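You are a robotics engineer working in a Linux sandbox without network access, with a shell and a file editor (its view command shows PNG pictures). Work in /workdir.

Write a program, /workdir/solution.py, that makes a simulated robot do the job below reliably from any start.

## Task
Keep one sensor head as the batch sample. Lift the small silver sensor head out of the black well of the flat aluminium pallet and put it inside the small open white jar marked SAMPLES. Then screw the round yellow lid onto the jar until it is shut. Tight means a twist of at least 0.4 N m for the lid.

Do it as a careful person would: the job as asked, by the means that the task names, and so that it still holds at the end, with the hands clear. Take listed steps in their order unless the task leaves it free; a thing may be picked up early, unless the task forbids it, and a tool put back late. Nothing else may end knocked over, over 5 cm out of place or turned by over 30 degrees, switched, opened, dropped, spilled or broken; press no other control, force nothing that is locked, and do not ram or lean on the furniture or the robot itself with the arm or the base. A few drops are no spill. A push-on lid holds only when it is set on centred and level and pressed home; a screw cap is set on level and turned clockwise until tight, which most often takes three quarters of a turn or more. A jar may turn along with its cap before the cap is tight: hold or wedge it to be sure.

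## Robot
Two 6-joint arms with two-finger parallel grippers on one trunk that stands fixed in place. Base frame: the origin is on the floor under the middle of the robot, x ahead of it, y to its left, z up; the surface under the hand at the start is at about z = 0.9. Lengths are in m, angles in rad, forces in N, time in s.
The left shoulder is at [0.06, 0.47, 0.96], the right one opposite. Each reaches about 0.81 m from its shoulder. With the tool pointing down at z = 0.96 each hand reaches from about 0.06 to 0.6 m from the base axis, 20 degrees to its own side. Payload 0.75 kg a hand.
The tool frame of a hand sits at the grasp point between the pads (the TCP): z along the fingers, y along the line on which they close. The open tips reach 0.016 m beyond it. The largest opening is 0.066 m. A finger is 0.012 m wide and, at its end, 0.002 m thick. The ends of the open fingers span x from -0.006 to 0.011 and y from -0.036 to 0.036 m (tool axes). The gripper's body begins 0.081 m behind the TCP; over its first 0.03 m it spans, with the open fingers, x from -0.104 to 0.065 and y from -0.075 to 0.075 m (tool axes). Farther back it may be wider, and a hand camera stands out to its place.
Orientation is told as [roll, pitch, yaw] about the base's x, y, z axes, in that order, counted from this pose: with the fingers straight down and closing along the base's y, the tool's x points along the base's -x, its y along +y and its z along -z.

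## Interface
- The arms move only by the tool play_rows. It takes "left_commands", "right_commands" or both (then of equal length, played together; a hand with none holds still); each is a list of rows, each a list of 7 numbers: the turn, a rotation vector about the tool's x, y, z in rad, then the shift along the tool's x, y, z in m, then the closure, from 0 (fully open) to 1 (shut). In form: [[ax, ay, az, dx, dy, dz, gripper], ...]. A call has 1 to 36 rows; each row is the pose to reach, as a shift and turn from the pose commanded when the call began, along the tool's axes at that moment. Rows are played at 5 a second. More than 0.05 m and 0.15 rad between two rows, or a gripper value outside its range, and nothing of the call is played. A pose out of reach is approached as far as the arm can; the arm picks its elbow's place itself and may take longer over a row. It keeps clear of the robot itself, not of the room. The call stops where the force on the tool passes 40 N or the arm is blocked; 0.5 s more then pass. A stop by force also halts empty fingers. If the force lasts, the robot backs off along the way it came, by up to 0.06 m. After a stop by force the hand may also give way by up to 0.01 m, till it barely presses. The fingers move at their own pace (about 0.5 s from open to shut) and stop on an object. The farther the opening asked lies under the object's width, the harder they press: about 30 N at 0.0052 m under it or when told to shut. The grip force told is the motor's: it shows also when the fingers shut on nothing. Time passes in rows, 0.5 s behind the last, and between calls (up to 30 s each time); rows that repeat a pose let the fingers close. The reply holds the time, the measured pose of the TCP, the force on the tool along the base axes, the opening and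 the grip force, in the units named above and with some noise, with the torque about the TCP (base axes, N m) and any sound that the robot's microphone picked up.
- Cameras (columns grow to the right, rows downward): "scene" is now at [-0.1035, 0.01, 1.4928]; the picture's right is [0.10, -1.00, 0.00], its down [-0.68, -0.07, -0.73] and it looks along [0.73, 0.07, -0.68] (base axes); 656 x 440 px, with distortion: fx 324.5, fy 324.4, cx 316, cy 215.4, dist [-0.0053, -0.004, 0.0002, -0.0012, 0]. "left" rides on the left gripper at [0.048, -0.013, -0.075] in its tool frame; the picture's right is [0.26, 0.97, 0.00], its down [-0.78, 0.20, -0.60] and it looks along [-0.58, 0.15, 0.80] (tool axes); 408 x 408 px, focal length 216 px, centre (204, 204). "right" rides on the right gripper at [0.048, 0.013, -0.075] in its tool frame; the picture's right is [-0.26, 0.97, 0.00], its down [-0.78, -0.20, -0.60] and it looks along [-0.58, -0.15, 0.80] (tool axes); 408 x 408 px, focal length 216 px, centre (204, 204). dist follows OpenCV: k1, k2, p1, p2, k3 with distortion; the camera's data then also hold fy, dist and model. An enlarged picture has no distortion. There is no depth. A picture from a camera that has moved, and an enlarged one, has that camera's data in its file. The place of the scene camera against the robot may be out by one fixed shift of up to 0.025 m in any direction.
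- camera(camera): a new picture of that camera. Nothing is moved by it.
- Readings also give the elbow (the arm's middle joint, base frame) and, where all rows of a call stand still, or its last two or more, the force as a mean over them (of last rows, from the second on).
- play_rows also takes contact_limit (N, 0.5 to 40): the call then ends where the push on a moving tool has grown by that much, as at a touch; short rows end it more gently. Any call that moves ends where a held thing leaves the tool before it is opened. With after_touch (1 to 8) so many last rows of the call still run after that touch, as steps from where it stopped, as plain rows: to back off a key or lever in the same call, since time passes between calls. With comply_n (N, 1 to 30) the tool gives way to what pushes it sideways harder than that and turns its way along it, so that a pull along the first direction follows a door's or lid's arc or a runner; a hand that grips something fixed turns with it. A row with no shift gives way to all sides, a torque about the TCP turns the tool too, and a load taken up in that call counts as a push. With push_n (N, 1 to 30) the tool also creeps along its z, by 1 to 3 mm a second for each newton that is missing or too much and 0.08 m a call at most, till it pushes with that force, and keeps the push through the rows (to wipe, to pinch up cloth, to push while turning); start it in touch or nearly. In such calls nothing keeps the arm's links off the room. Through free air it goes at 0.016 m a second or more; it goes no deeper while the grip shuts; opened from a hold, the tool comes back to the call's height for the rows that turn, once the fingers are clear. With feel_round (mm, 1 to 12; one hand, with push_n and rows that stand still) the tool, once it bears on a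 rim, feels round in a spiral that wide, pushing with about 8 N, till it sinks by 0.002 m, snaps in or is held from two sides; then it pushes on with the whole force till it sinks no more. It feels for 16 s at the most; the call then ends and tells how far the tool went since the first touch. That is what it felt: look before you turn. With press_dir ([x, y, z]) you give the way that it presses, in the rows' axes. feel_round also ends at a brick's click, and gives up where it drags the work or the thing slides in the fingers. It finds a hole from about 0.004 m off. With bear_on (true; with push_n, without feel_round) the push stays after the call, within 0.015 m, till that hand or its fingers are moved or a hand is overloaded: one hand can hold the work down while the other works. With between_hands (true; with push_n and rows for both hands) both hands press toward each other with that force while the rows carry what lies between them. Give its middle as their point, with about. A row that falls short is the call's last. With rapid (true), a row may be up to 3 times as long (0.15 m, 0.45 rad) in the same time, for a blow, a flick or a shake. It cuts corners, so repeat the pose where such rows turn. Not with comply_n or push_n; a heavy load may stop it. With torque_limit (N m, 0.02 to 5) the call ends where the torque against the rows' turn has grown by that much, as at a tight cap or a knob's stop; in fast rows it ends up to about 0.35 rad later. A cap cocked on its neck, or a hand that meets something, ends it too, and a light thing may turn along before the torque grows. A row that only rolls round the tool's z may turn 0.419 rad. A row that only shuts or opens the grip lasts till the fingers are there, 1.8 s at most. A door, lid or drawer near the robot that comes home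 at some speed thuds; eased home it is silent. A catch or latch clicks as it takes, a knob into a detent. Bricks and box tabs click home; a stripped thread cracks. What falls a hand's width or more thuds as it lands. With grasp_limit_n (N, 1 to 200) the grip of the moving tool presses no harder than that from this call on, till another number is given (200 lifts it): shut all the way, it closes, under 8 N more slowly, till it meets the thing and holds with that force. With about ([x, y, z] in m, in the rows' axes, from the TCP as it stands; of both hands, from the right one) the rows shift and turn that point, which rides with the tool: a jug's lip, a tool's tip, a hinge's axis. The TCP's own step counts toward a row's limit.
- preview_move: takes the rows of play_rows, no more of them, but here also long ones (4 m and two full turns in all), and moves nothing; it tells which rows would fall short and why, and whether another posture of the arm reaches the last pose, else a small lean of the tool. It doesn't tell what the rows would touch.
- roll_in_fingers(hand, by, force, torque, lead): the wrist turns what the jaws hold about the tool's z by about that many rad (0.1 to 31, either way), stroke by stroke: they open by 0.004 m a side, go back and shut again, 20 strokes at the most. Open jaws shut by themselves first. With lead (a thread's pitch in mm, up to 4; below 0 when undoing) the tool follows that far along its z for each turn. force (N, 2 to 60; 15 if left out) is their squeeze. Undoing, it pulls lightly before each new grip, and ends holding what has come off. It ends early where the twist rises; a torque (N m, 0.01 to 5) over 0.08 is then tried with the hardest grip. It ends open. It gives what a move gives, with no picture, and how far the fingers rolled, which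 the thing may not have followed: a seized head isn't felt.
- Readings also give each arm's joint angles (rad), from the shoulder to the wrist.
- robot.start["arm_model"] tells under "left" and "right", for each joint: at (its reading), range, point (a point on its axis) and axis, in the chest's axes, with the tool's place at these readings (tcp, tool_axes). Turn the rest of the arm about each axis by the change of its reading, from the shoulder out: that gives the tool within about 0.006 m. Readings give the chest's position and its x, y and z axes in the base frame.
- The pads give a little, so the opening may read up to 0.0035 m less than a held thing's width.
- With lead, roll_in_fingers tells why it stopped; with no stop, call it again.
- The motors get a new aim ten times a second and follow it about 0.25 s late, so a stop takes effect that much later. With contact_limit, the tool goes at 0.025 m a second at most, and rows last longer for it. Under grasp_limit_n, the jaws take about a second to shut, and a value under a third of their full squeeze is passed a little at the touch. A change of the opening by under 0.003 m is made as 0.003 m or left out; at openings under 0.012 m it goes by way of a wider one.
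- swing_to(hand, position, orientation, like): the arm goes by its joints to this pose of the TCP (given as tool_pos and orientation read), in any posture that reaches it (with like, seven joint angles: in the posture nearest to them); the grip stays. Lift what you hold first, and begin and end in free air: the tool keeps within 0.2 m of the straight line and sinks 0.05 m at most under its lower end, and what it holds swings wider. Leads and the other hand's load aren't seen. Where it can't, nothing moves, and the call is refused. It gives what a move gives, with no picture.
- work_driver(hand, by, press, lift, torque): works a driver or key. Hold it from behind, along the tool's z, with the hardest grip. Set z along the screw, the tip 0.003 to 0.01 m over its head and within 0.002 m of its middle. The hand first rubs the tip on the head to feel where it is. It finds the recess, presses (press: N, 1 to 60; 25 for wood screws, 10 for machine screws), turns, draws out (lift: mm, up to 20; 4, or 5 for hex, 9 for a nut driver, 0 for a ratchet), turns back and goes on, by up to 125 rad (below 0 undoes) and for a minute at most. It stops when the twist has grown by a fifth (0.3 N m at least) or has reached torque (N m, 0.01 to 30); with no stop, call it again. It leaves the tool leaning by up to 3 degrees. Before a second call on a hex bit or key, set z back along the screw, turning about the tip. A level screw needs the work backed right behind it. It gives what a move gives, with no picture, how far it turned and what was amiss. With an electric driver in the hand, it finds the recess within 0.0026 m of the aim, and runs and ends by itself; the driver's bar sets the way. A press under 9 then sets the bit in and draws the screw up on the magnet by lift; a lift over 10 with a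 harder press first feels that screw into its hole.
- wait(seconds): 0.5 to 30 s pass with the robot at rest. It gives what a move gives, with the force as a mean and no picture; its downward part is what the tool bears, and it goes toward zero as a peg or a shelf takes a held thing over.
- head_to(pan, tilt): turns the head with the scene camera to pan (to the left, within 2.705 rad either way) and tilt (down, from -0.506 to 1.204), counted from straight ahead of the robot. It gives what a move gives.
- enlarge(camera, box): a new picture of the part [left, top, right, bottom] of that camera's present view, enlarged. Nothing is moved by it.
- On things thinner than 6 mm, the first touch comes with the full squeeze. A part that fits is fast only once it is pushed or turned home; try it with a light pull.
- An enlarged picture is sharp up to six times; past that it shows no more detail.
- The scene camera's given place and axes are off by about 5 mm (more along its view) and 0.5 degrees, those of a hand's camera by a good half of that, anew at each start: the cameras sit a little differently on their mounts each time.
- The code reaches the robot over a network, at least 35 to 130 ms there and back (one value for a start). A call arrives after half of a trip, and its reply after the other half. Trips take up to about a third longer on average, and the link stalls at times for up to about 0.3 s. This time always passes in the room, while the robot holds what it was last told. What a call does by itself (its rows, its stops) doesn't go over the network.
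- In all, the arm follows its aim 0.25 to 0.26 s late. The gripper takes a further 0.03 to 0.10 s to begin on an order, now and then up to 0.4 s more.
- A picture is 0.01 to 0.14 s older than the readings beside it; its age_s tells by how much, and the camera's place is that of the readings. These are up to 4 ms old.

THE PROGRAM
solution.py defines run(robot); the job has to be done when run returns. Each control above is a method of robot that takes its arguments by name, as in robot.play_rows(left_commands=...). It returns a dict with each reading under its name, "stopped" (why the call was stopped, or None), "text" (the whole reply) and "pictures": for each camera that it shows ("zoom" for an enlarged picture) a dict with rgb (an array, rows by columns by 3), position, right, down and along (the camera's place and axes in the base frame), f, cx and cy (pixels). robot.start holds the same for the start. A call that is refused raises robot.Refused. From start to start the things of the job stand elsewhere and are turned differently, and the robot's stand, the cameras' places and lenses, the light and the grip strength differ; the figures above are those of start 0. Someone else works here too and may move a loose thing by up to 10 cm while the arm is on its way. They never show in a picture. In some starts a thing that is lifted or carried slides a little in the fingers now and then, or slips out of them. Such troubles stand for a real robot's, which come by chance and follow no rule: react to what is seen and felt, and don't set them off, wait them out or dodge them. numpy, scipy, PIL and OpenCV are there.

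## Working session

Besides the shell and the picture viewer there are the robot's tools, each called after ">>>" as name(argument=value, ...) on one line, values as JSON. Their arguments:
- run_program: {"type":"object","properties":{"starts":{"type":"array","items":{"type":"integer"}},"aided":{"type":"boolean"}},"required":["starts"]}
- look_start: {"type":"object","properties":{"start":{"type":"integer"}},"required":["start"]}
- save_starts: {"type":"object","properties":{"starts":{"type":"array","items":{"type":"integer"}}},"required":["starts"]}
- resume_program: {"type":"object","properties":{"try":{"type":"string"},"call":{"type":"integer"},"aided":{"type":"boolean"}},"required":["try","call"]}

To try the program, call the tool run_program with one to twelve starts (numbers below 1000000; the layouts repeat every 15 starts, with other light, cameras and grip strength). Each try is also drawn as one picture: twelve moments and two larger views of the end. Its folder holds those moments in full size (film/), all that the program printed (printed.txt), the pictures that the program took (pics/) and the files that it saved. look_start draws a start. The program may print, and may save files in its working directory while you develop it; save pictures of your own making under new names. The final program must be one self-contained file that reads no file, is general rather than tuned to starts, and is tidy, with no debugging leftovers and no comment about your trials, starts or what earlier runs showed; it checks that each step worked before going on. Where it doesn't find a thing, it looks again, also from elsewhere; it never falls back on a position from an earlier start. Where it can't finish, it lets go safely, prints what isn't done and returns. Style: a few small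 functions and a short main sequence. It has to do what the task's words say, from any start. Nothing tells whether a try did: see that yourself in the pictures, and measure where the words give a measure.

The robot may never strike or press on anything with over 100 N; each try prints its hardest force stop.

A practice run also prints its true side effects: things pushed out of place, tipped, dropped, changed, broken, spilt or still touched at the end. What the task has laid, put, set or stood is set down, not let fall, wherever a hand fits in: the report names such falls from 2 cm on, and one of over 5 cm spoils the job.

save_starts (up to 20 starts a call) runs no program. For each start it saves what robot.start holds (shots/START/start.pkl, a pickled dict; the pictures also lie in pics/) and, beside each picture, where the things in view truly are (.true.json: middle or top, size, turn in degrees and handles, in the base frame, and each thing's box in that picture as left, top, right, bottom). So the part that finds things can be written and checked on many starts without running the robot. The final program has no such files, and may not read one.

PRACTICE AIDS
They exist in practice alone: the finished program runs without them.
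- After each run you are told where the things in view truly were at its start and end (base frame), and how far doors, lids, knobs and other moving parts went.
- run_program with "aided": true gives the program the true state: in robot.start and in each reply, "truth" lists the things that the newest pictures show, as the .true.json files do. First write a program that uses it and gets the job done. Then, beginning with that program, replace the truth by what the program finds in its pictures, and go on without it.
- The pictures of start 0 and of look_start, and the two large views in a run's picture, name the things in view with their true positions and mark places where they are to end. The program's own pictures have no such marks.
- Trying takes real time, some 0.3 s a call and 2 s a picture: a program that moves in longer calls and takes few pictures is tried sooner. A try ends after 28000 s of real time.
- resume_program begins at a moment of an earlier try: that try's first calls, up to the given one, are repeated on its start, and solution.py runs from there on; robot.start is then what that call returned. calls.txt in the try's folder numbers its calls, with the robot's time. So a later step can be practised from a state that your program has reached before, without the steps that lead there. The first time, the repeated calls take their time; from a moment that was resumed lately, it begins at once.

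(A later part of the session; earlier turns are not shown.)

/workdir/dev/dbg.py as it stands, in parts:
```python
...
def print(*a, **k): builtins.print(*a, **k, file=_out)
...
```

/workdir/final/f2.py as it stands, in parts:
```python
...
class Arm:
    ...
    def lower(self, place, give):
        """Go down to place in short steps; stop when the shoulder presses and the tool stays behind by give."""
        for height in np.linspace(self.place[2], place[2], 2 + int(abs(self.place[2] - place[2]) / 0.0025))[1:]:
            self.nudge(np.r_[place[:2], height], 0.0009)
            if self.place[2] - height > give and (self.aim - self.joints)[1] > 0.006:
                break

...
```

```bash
        (self.left if arm is self.right else self.right).park()
        if not arm.holding and arm.closure:
            arm.grip(OPENING)
        for near in self.guesses(things[0]):
            facing = arm.leaning(near, 0.55)
            arm.travel(near - facing @ HOVER, facing)
            for thing in things if arm.calibrate() else ():
                found = self.sight(arm, thing, near, search=True)
                if found:
                    return thing, *found
        raise Trouble(f"the {things[0]} can't be found")

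    def follow(self, arm, thing, within=0.015):
        """A new look at the thing, which should still be about where it was."""
        before = self.tops[thing]
        found = self.sight(arm, thing, before)
        check(found and np.linalg.norm((found[0] - before)[:2]) < within, f"the {thing} isn't where it was")
        return found[0]

    def hover(self, arm, thing, facing):
        """Take up the working attitude well over the thing, and look from there."""
        arm.travel(self.tops[thing] - facing @ HOVER, facing)
        return self.follow(arm, thing, within=0.03)

    def close_in(self, arm, thing, facing, pinch):
        """Bring this point of the tool just over the thing, looking again on the way down."""
        top = self.hover(arm, thing, facing)
        for gap in (0.04, 0.014, 0.014, 0.014):
            arm.settle(top + gap * UP - facing @ pinch, facing, within=gap / 12, step=0.015)
            before, top = top, self.follow(arm, thing)
            if gap < 0.02 and np.linalg.norm((top - before) * [1, 1, 0.3]) < 0.002:
                break
        check(np.linalg.norm((arm.point(pinch) - top)[:2]) < 0.006, f"the {thing} is out of reach")
        return top

    def take(self, arm, thing, facing, pinch, depth, width):
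        """Shut the fingers on the thing, this deep under its top."""
        top = self.close_in(arm, thing, facing, pinch)
        arm.settle(top - depth * UP - facing @ pinch, facing, within=0.0012, step=0.008)
        arm.seize(thing, width)
        return top

    def recover(self):
        """Note where a thing has slipped out, and give a stopped arm a known command again."""
        for arm in self.arms:
            if arm.load and not arm.holding:
                self.note(arm.load, np.r_[arm.place[:2], self.tops[arm.load][2]])
                arm.grip(OPENING)
            if arm.stopped:
                arm.travel(np.r_[arm.place[:2], arm.table + 0.14], arm.facing)
                arm.swing(arm.place, arm.facing)

    def withdraw(self):
        """Set down whatever is still held, and take the hands clear."""
        for arm in self.arms * 2:
            with suppress(Trouble, self.robot.Refused):
                self.recover()
                if arm.holding:
                    arm.put_back()
                arm.park()


E
cat > f3.py <<'E'
# Finding things and bringing them within reach


def look_round(cell):
    """Take the hands out of the view of the head's camera, and note where it sees the things."""
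    for arm in cell.arms:
        with suppress(cell.robot.Refused):
            arm.swing(PARKED[arm.name], DOWN_POSE)
        arm.calibrate()
    cell.robot.head_to(pan=0, tilt=0.85)
    cell.tops = {thing: top for thing in ("sensor head", "lid", "jar") for top in cell.survey(thing)}
    if "sensor head" in cell.tops:
        cell.tops["pallet"] = cell.tops["sensor head"]


def strain(cell, thing, tops):
    """How far the thing, standing there, lies beyond the reach of the hands that have to work on it."""
    left = cell.left.overreach(tops + 0.014 * UP, DOWN_POSE)
    right = cell.right.overreach(tops - 0.015 * UP, cell.right.leaning(cell.tops[thing], 0.7))
    return left - 0.01 if thing == "lid" else np.maximum(left, right)


def free_spot(cell, thing):
    """The nearest place, with a free way to it, at which the hands can work on the thing."""
    top = cell.tops[thing]
    spots = top + np.mgrid[-0.2:0.2:0.005, -0.2:0.2:0.005, 0:1].reshape(3, -1).T
    faults = [strain(cell, thing, spots) + 0.015, min(top[0], TABLE_FRONT) - spots[:, 0]]
    for other, radius in ("pallet", 0.16), ("jar" if thing == "lid" else "lid", 0.08):
        if other in cell.tops:
            room = np.linalg.norm((np.linspace(top, spots, 12) - cell.tops[other])[..., :2], axis=-1) - radius
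            faults += [-room[-1], -room.min(0) - 0.015]
    return spots[np.argmin(np.linalg.norm(spots - top, axis=1) + 10 * np.maximum(faults, 0).sum(0))]


def carry(cell, thing, way):
    """Carry a thing low over the table, with whichever hand reaches both ends better."""
    ends = cell.tops[thing] + np.array([0 * way, way])
    arm = min(cell.arms, key=lambda arm: arm.overreach(ends, arm.leaning(ends[0], 0.55)).max())
    facing = arm.reaching(ends, [arm.leaning(ends[0], lean) for lean in (0.3, 0.42, 0.55)])
    depth, width = (0.004, 2 * LID_R) if thing == "lid" else (HEIGHT[thing] - 0.018, 2 * JAR_R)
    if arm.holding:
        arm.put_back()
    _, top, _ = cell.find(arm, thing)
    check(np.linalg.norm((top - ends[0])[:2]) < 0.03, f"the {thing} isn't where it was")
    cell.take(arm, thing, facing, FINGERTIP_PINCH, depth, width)
    start = arm.place
    try:
        arm.move(start + 0.008 * UP, facing, step=0.008)
        arm.settle(start + way + 0.008 * UP, facing, within=0.004, step=0.015)
    finally:
        way = (arm.place - start) * [1, 1, 0]
        cell.note(thing, cell.tops[thing] + way)
        arm.set_down(start + way, facing)


def fetch(cell, arm, *things):
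    """Find one of these things, and carry it nearer if it is out of the hands' reach. Returns which it is."""
    thing, top, _ = cell.find(arm, *things)
    if strain(cell, thing, top) > 0.004:
        carry(cell, thing, free_spot(cell, thing) - top)
        cell.find(arm, thing)
    return thing


# The sensor head


def take_head(cell):
    """Take the head by its sides, or by its ends where a wall is in the way. After a miss, try the other way."""
    arm = cell.right
    _, top, length = cell.find(arm, "sensor head")
    by_ends = beside_wall(arm.zoom(top, 0.035), top, length) != cell.head_missed
    width, heading = HEAD_SIZE[0 if by_ends else 1], arm.heading(top)
    aside = (np.arctan2(length[1], length[0]) - heading + (0 if by_ends else np.pi / 2)) % np.pi - np.pi / 2
    yaw = heading + np.pi + np.copysign(max(abs(aside), 0.2), aside)
    facing = arm.reaching(top, [attitude(yaw, lean) for lean in (0.5, 0.58, 0.65)])
    arm.grip(width + 0.023)
    top = cell.close_in(arm, "sensor head", facing, FINGERTIP_PINCH)
    arm.grip(width + 0.01)
    arm.settle(top + 0.003 * UP - facing @ FINGERTIP_PINCH, facing, within=0.0015, step=0.005)
    arm.lower(top - 0.003 * UP - facing @ FINGERTIP_PINCH, give=0.0015)
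    cell.head_missed = not cell.head_missed
    arm.seize("sensor head", width)
    cell.head_taken, cell.head_missed = True, False


def over_jar(arm, mouth):
    """The attitude in which the right hand works over the jar's mouth."""
    return arm.reaching(mouth, [arm.leaning(mouth, lean) for lean in (0.5, 0.6, 0.7)])


def aim_head(arm, mouth, facing):
    """The tool's place that puts the held head in the mouth. The first look is from behind, where more rim shows."""
    offset, ahead = facing @ FINGERTIP_PINCH, unit(facing[:, 0] * [1, 1, 0])
    for back, gap in (0.01, 0.022), (0, 0.019):
        arm.settle(mouth + gap * UP - offset - back * ahead, facing, within=0.0015, step=0.01)
        pic, pinch = arm.zoom(mouth, 0.04), arm.point(FINGERTIP_PINCH)
        seen = fit_hidden_jar(pic, jar_edges(pic, mouth, arm.fingers() + [circle(pinch, UP, 0.013)[0]]), mouth)
        check(seen is not None or not back, "the jar isn't where it was")
        mouth = mouth if seen is None else np.r_[seen[:2], mouth[2]]
        head = fit_head(pic, pinch + 0.002 * UP)
        offset = pinch - arm.place + ((head[0] - pinch) @ ahead * ahead if head else 0)
    return mouth - 0.001 * UP - offset


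def head_in_jar(cell):
    """Look down into the jar."""
    arm, above = cell.right, cell.tops["jar"] + 0.04 * UP
    facing = over_jar(arm, above)
    arm.settle(above - facing @ FINGERTIP_PINCH, facing, within=0.005, step=0.01)
    arm.grip(OPENING)
    mouth = cell.follow(arm, "jar")
    return jar_filled(arm.zoom(mouth, 0.02), mouth)


def fill_jar(cell):
    """Take the head as deep into the jar's mouth as the fingers fit, let it go and see that it lies inside."""
    arm = cell.right
    fetch(cell, arm, "jar")
    if not arm.holding:
        if cell.head_taken and head_in_jar(cell):
            return
        take_head(cell)
        check(strain(cell, "jar", cell.find(arm, "jar")[1]) < 0.012, "the jar is out of reach")
    facing = over_jar(arm, cell.tops["jar"])
    arm.settle(cell.tops["jar"] - facing @ [0.035, 0, 0.055], facing, within=0.003, step=0.01)
    place = aim_head(arm, cell.follow(arm, "jar"), facing)
    arm.lower(place, give=0.006)
    arm.grip(arm["width"] + 0.005)
    cell.note("sensor head", np.r_[place[:2], arm.table + HEAD_SIZE[2]])
    check(head_in_jar(cell), "the sensor head hasn't landed in the jar")


# The lid


def take_lid(cell):
    """Take the lid from the table, with the fingers clear of the jar."""
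    arm = cell.left
    fetch(cell, arm, "lid")
    heading, away = arm.heading(cell.tops["lid"]), cell.tops["lid"] - cell.tops["jar"]
    facing = attitude(heading + (np.arctan2(away[1], away[0]) - heading + 0.3) % np.pi - 0.3)
    cell.take(arm, "lid", facing, AXIS_PINCH, 0.0045, 2 * LID_R)


def held_lid(arm):
    """The middle of the held lid's foot, in the tool's frame. A lid that sits askew is put back."""
    near = arm.point([0, 0, 0.007])
    found = fit_raised_lid(arm.zoom(near, 0.035), near, -arm.facing[:, 2], LID_H, arm.fingers())
    if not found or found[1] @ arm.facing[:, 2] > -np.cos(0.06):
        arm.put_back()
        raise Trouble("the lid doesn't sit level in the fingers")
    return (found[0] - LID_H * found[1] - arm.place) @ arm.facing


def under_lid(arm, mouth, foot):
    """The jar's mouth by what shows of its ring under the held lid; None unless it stands on the table there."""
    lid = np.vstack([circle(arm.point(foot - [0, 0, up]), arm.facing[:, 2], LID_R + 0.0015)[0] for up in (0, LID_H)])
    pic = arm.zoom(mouth, 0.04)
    seen = fit_hidden_jar(pic, jar_edges(pic, mouth, arm.fingers() + [lid])[1:], mouth)
    return seen if seen is not None and abs(seen[2] - mouth[2]) < 0.007 else None


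def centre_lid(arm, mouth, foot):
    """Bring this point of the tool just over the mouth. Returns where the mouth was last seen."""
    arm.settle(mouth + 0.012 * UP - arm.facing @ foot, arm.leaning(mouth, 0), within=0.0015, step=0.01)
    for look in range(5):
        mouth = under_lid(arm, mouth, foot)
        check(mouth is not None, "the jar isn't under the lid")
        aim = mouth + 0.0045 * UP - arm.facing @ foot
        if not look:
            arm.lower(aim, give=0.005)
        elif np.linalg.norm((aim - arm.place)[:2]) < 0.0006:
            break
        arm.adjust(np.r_[aim[:2], arm.place[2]], 0.0005)
    return mouth


def lid_is_loose(arm, mouth, foot):
    """Lift the lid a little. A seated lid takes the jar along, which is then set down again."""
    low = arm.place
    arm.settle(low + 0.014 * UP, arm.facing, within=0.002, step=0.005)
    loose = under_lid(arm, mouth, foot) is not None
    if not loose:
        arm.lower(low - 0.006 * UP, give=0.005)
    return loose


def seat_lid(arm, mouth, foot):
    """Press the lid onto the neck and give it its first half turn, as far as the jar stays put."""
    arm.lower(mouth - 0.013 * UP - arm.facing @ foot, give=0.008)
    check(not lid_is_loose(arm, mouth, foot), "the lid doesn't go onto the neck")
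    try:
        arm.roll(3.2)
        arm.rest()
    finally:
        arm.grip(OPENING)
    arm.move(arm.place + 0.035 * UP, arm.facing, step=0.01)


def start_lid(cell):
    """Set the lid on the jar, unless it sits fast there already. Each further attempt aims a little aside."""
    arm = cell.left
    thing = fetch(cell, arm, *JARS)
    facing = arm.leaning(cell.tops[thing], 0)
    if thing == "shut jar":
        mouth = cell.take(arm, thing, facing, AXIS_PINCH, 0.004, 2 * LID_R) - 0.009 * UP
        if not lid_is_loose(arm, mouth, AXIS_PINCH + [0, 0, 0.008]):
            arm.set_down(*arm.taken)
            return
        arm.load = "lid"
    elif not arm.holding:
        take_lid(cell)
    mouth = cell.hover(arm, "jar", facing)
    arm.settle(mouth - facing @ [0.035, 0, 0.05], facing, within=0.003, step=0.01)
    mouth, foot = cell.follow(arm, "jar"), held_lid(arm) + next(cell.lid_asides)
    seat_lid(arm, centre_lid(arm, mouth, foot), foot)


def hold_tilted_jar(arm, top, axis, facing):
    """Take the body of the jar, which the other hand holds by its lid."""
    arm.grip(OPENING)
    for back in (0.12, 0.07, 0.045):
        arm.settle(top - 0.038 * axis - back * facing[:, 2], facing, within=back / 20)
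        if back < 0.1:
            top = spot_tilted_lid(arm.zoom(top - 0.01 * axis, 0.055), top, axis)
            check(top is not None, "the tilted jar can't be seen")
    arm.settle(top - 0.038 * axis - facing @ [0.003, 0, 0.008], facing, within=0.002, step=0.01)
    arm.seize("shut jar", 2 * JAR_R)


def turn_tight(arm, other):
    """Turn the lid in short strokes, each with a new grip at the same depth. Returns the torque that it has taken."""
    turned, firm, apart = 0.2, 0, arm.place - other.place
    for _ in range(80):
        step = 0.14 if arm.twist < 0.2 else 0.07
        arm.roll(step)
        twist = arm.twist
        turned, firm = turned + step, firm + (twist > FIRM_TWIST)
        if twist > FIRM_TWIST and firm > (1 if twist > FULL_TWIST else 7):
            arm.roll(-0.05)
            return twist
        if turned > (0.9 if twist < 0.2 else 1.4):
            arm.grip(0.054)
            arm.roll(-turned)
            if abs((other.place + apart - arm.place) @ arm.facing[:, 2]) > 0.0025:
                arm.adjust(other.place + apart, 0.0015)
                arm.rest()
            arm.seize("shut jar", 2 * LID_R)
            turned = 0
    raise Trouble("the lid hasn't come tight")


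def tighten_lid(cell):
    """The hands don't both fit round the upright jar, so one tilts it by the lid for the other to hold."""
    left, right = cell.arms
    fetch(cell, left, "shut jar")
    facing = right.leaning(cell.tops["shut jar"], 0.7)
    toward = unit(facing[:, 2] * [1, 1, 0])
    upright, tilt = attitude(np.arctan2(-toward[1], -toward[0]) + 0.3), rot(TILT * np.cross(UP, toward))
    top = cell.take(left, "shut jar", upright, AXIS_PINCH, 0.004, 2 * LID_R)
    start, axis = left.place, tilt @ UP
    tilted = top - SHUT_H * UP + (JAR_R * np.sin(TILT) + 0.002) * UP + SHUT_H * axis
    try:
        left.move(start + 0.004 * UP, upright, step=0.005)
        left.settle(tilted + tilt @ (start - top), tilt @ upright, within=0.002)
        left.rest()
        hold_tilted_jar(right, tilted + (right.table - left.table) * UP, axis, facing)
        print(f"The lid is tight at a wrist torque of {turn_tight(left, right):.2f} N m.")
        cell.done.add(shut_jar)
    finally:
        if np.linalg.norm(right.place - tilted) < 0.1:
            right.grip(OPENING)
            right.move(right.place - 0.08 * facing[:, 2], facing, step=0.015)
        right.park()
        left.set_down(start, tilt.T @ left.facing)


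def shut_jar(cell):
    start_lid(cell)
    tighten_lid(cell)


def return_jar(cell):
    """See that the shut jar stands upright, and put it back if the hands have moved it far."""
    for _ in range(3):
        arm = min(cell.arms, key=lambda arm: np.linalg.norm(arm.place - cell.tops["shut jar"]))
        _, top, _ = cell.find(arm, "shut jar")
        way = (cell.jar_home - top) * [1, 1, 0]
        if np.linalg.norm(way) < 0.025:
            return
        carry(cell, "shut jar", way)
    raise Trouble("the jar can't be put back")


# The job: its steps in order, each with what is amiss while it isn't done.
STEPS = {look_round: "the bench hasn't been looked over",
         fill_jar: "the sensor head isn't in the jar",
         shut_jar: "the lid isn't screwed tight onto the jar",
         return_jar: "the jar hasn't been seen to stand shut in its place"}


def run(robot):
    cell = Cell(robot)
    for _ in range(ATTEMPTS):
        try:
            cell.recover()
            for step in STEPS:
                if step not in cell.done:
                    step(cell)
                    cell.done.add(step)
            break
        except (Trouble, robot.Refused) as trouble:
            print("Setback:", trouble)
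    cell.withdraw()
    amiss = [complaint for step, complaint in STEPS.items() if step not in cell.done]
    print("Not done: " + "; ".join(amiss) + "." if amiss else "Done: the sensor head is in the shut jar.")
E
cat f1.py f2.py f3.py > clean.py; python -c "import ast;ast.parse(open('clean.py').read())"; wc -l clean.py; awk 'length>120{print FILENAME": "FNR": "length}' clean.py; python -m pyflakes clean.py 2>&1 | head; python -m pycodestyle --max-line-length=120 clean.py 2>&1 | head
```

```text
1104 clean.py
python3.13: No module named pyflakes
python3.13: No module named pycodestyle
```

```bash
cd /workdir/final; sed -i 's/        if twist > FIRM_TWIST and firm > (1 if twist > FULL_TWIST else 7):/        if firm > (1 if twist > FULL_TWIST else 7):/' f3.py; cat f1.py f2.py f3.py > clean.py
cat > reg.py <<'E'
import pickle,glob,numpy as np,sys,builtins,symtable,ast
old={'DEBUG':False}; exec(open('/workdir/dev/p0_head.py').read()+open('/workdir/dev/p1_vision.py').read(),old)
src=open('/workdir/final/clean.py').read()
new={}; exec(src,new)
# undefined and unused names
def walk(t):
    yield t
    for c in t.get_children(): yield from walk(c)
used=set()
for t in walk(symtable.symtable(src,'c','exec')):
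    for s in t.get_symbols():
        if s.is_referenced() and (s.is_global() or t.get_type()=='module' or t.get_name()=='top'):
            used.add(s.get_name())
            if s.get_name() not in new and not hasattr(builtins,s.get_name()): print('UNDEFINED',s.get_name(),t.get_name())
        elif t.get_name()!='top' and s.is_local() and not s.is_referenced() and not s.is_free() and str(t.get_type()).lower().endswith('function') and s.get_name() not in ('_','.0'):
            if not any(s.get_name() in [x.get_name() for x in c.get_symbols()] for c in list(walk(t))[1:]): print('unused local',t.get_name(),s.get_name())
print('unused globals',[k for k in new if k not in used and not k.startswith('__')])
tree=ast.parse(src)
attrs={n.attr for n in ast.walk(tree) if isinstance(n,ast.Attribute) and isinstance(n.ctx,ast.Load)}
for c in tree.body:
    if isinstance(c,ast.ClassDef):
        print(c.name,'unused',[f.name for f in c.body if isinstance(f,ast.FunctionDef) and f.name not in attrs and not f.name.startswith('__')])
print('set only',{n.attr for n in ast.walk(tree) if isinstance(n,ast.Attribute) and isinstance(n.ctx,ast.Store)}-attrs)
def flat(r):
    if r is None: return np.array([np.inf])
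    if isinstance(r,tuple): return np.concatenate([np.ravel(x) for x in r])
    return np.ravel(r).astype(float)
worst={}; cnt={}
def cmp(name,a,b):
    a,b=flat(a),flat(b)
    d=np.inf if a.shape!=b.shape else (0 if np.isinf(a[0]) and np.isinf(b[0]) else np.abs(a-b).max())
    worst[name]=max(worst.get(name,0),d); cnt[name]=cnt.get(name,0)+int(not np.isinf(a[0]))
for run in ['033_start73','033_start85']:
    for tag,pic,ex in pickle.load(open('/workdir/runs/%s/data.pkl'%run,'rb')):
        if tag=='zoom':
            near=ex['near']
            for f in ('fit_lid','fit_jar','fit_raised_lid','fit_head'):
                cmp(f,old[f](pic,near),new[f](pic,near))
            ax=np.array([0,0.47,0.88]); ax/=np.linalg.norm(ax)
            cmp('tilted',old['spot_tilted_lid'](pic,near,ax),new['spot_tilted_lid'](pic,near,ax))
            cmp('hidden',old['fit_hidden_jar'](old['jar_edges'](pic,near),near),new['fit_hidden_jar'](pic,new['jar_edges'](pic,near),near))
            lp=new['in_frame'](pic,ex['place'],ex['facing'])
            for s in (-1,1): cmp('tip',old['fit_fingertip'](lp,s,ex['width']),new['fit_fingertip'](lp,s,ex['width']))
        elif tag=='scene' and 'dist' not in pic:
            for f,z in (('spot_lid',.912),('spot_jar',.948),('spot_head',.926)):
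                m=np.array([0.42,-0.13 if f=='spot_head' else 0.13,z]); cmp(f,old[f](pic,m,0.17),new[f](pic,m,0.17))
print(worst,cnt)
E
time python reg.py 2>&1 | grep -v Warning | tail -20
```

```text
UNDEFINED thing top
UNDEFINED heights top
unused local misses x
unused local scorer view
unused local match_head edges
unused local play origin
unused local play axes
unused local fingers finger
unused local take_head yaw
unused local under_lid foot
unused globals ['run']
Trouble unused []
Arm unused []
Cell unused []
set only set()
{'fit_lid': np.float64(6.448447898432796e-07), 'fit_jar': np.float64(8.241980569388685e-09), 'fit_raised_lid': np.float64(0.0010229858332625715), 'fit_head': np.float64(7.345696551031011e-09), 'tilted': 0, 'hidden': np.float64(1.0248690784919745e-10), 'tip': np.float64(2.5426216253982004e-10), 'spot_lid': 0, 'spot_jar': 0, 'spot_head': 0} {'fit_lid': 58, 'fit_jar': 22, 'fit_raised_lid': 55, 'fit_head': 19, 'tilted': 48, 'hidden': 80, 'tip': 11, 'spot_lid': 6, 'spot_jar': 6, 'spot_head': 6}
real	2m17.600s
user	2m11.307s
sys	0m6.358s
```

```bash
cd /workdir; cp final/clean.py solution.py; grep -n "truth\|DEBUG\|open(\|pickle" solution.py
```

```text
(no output)
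```

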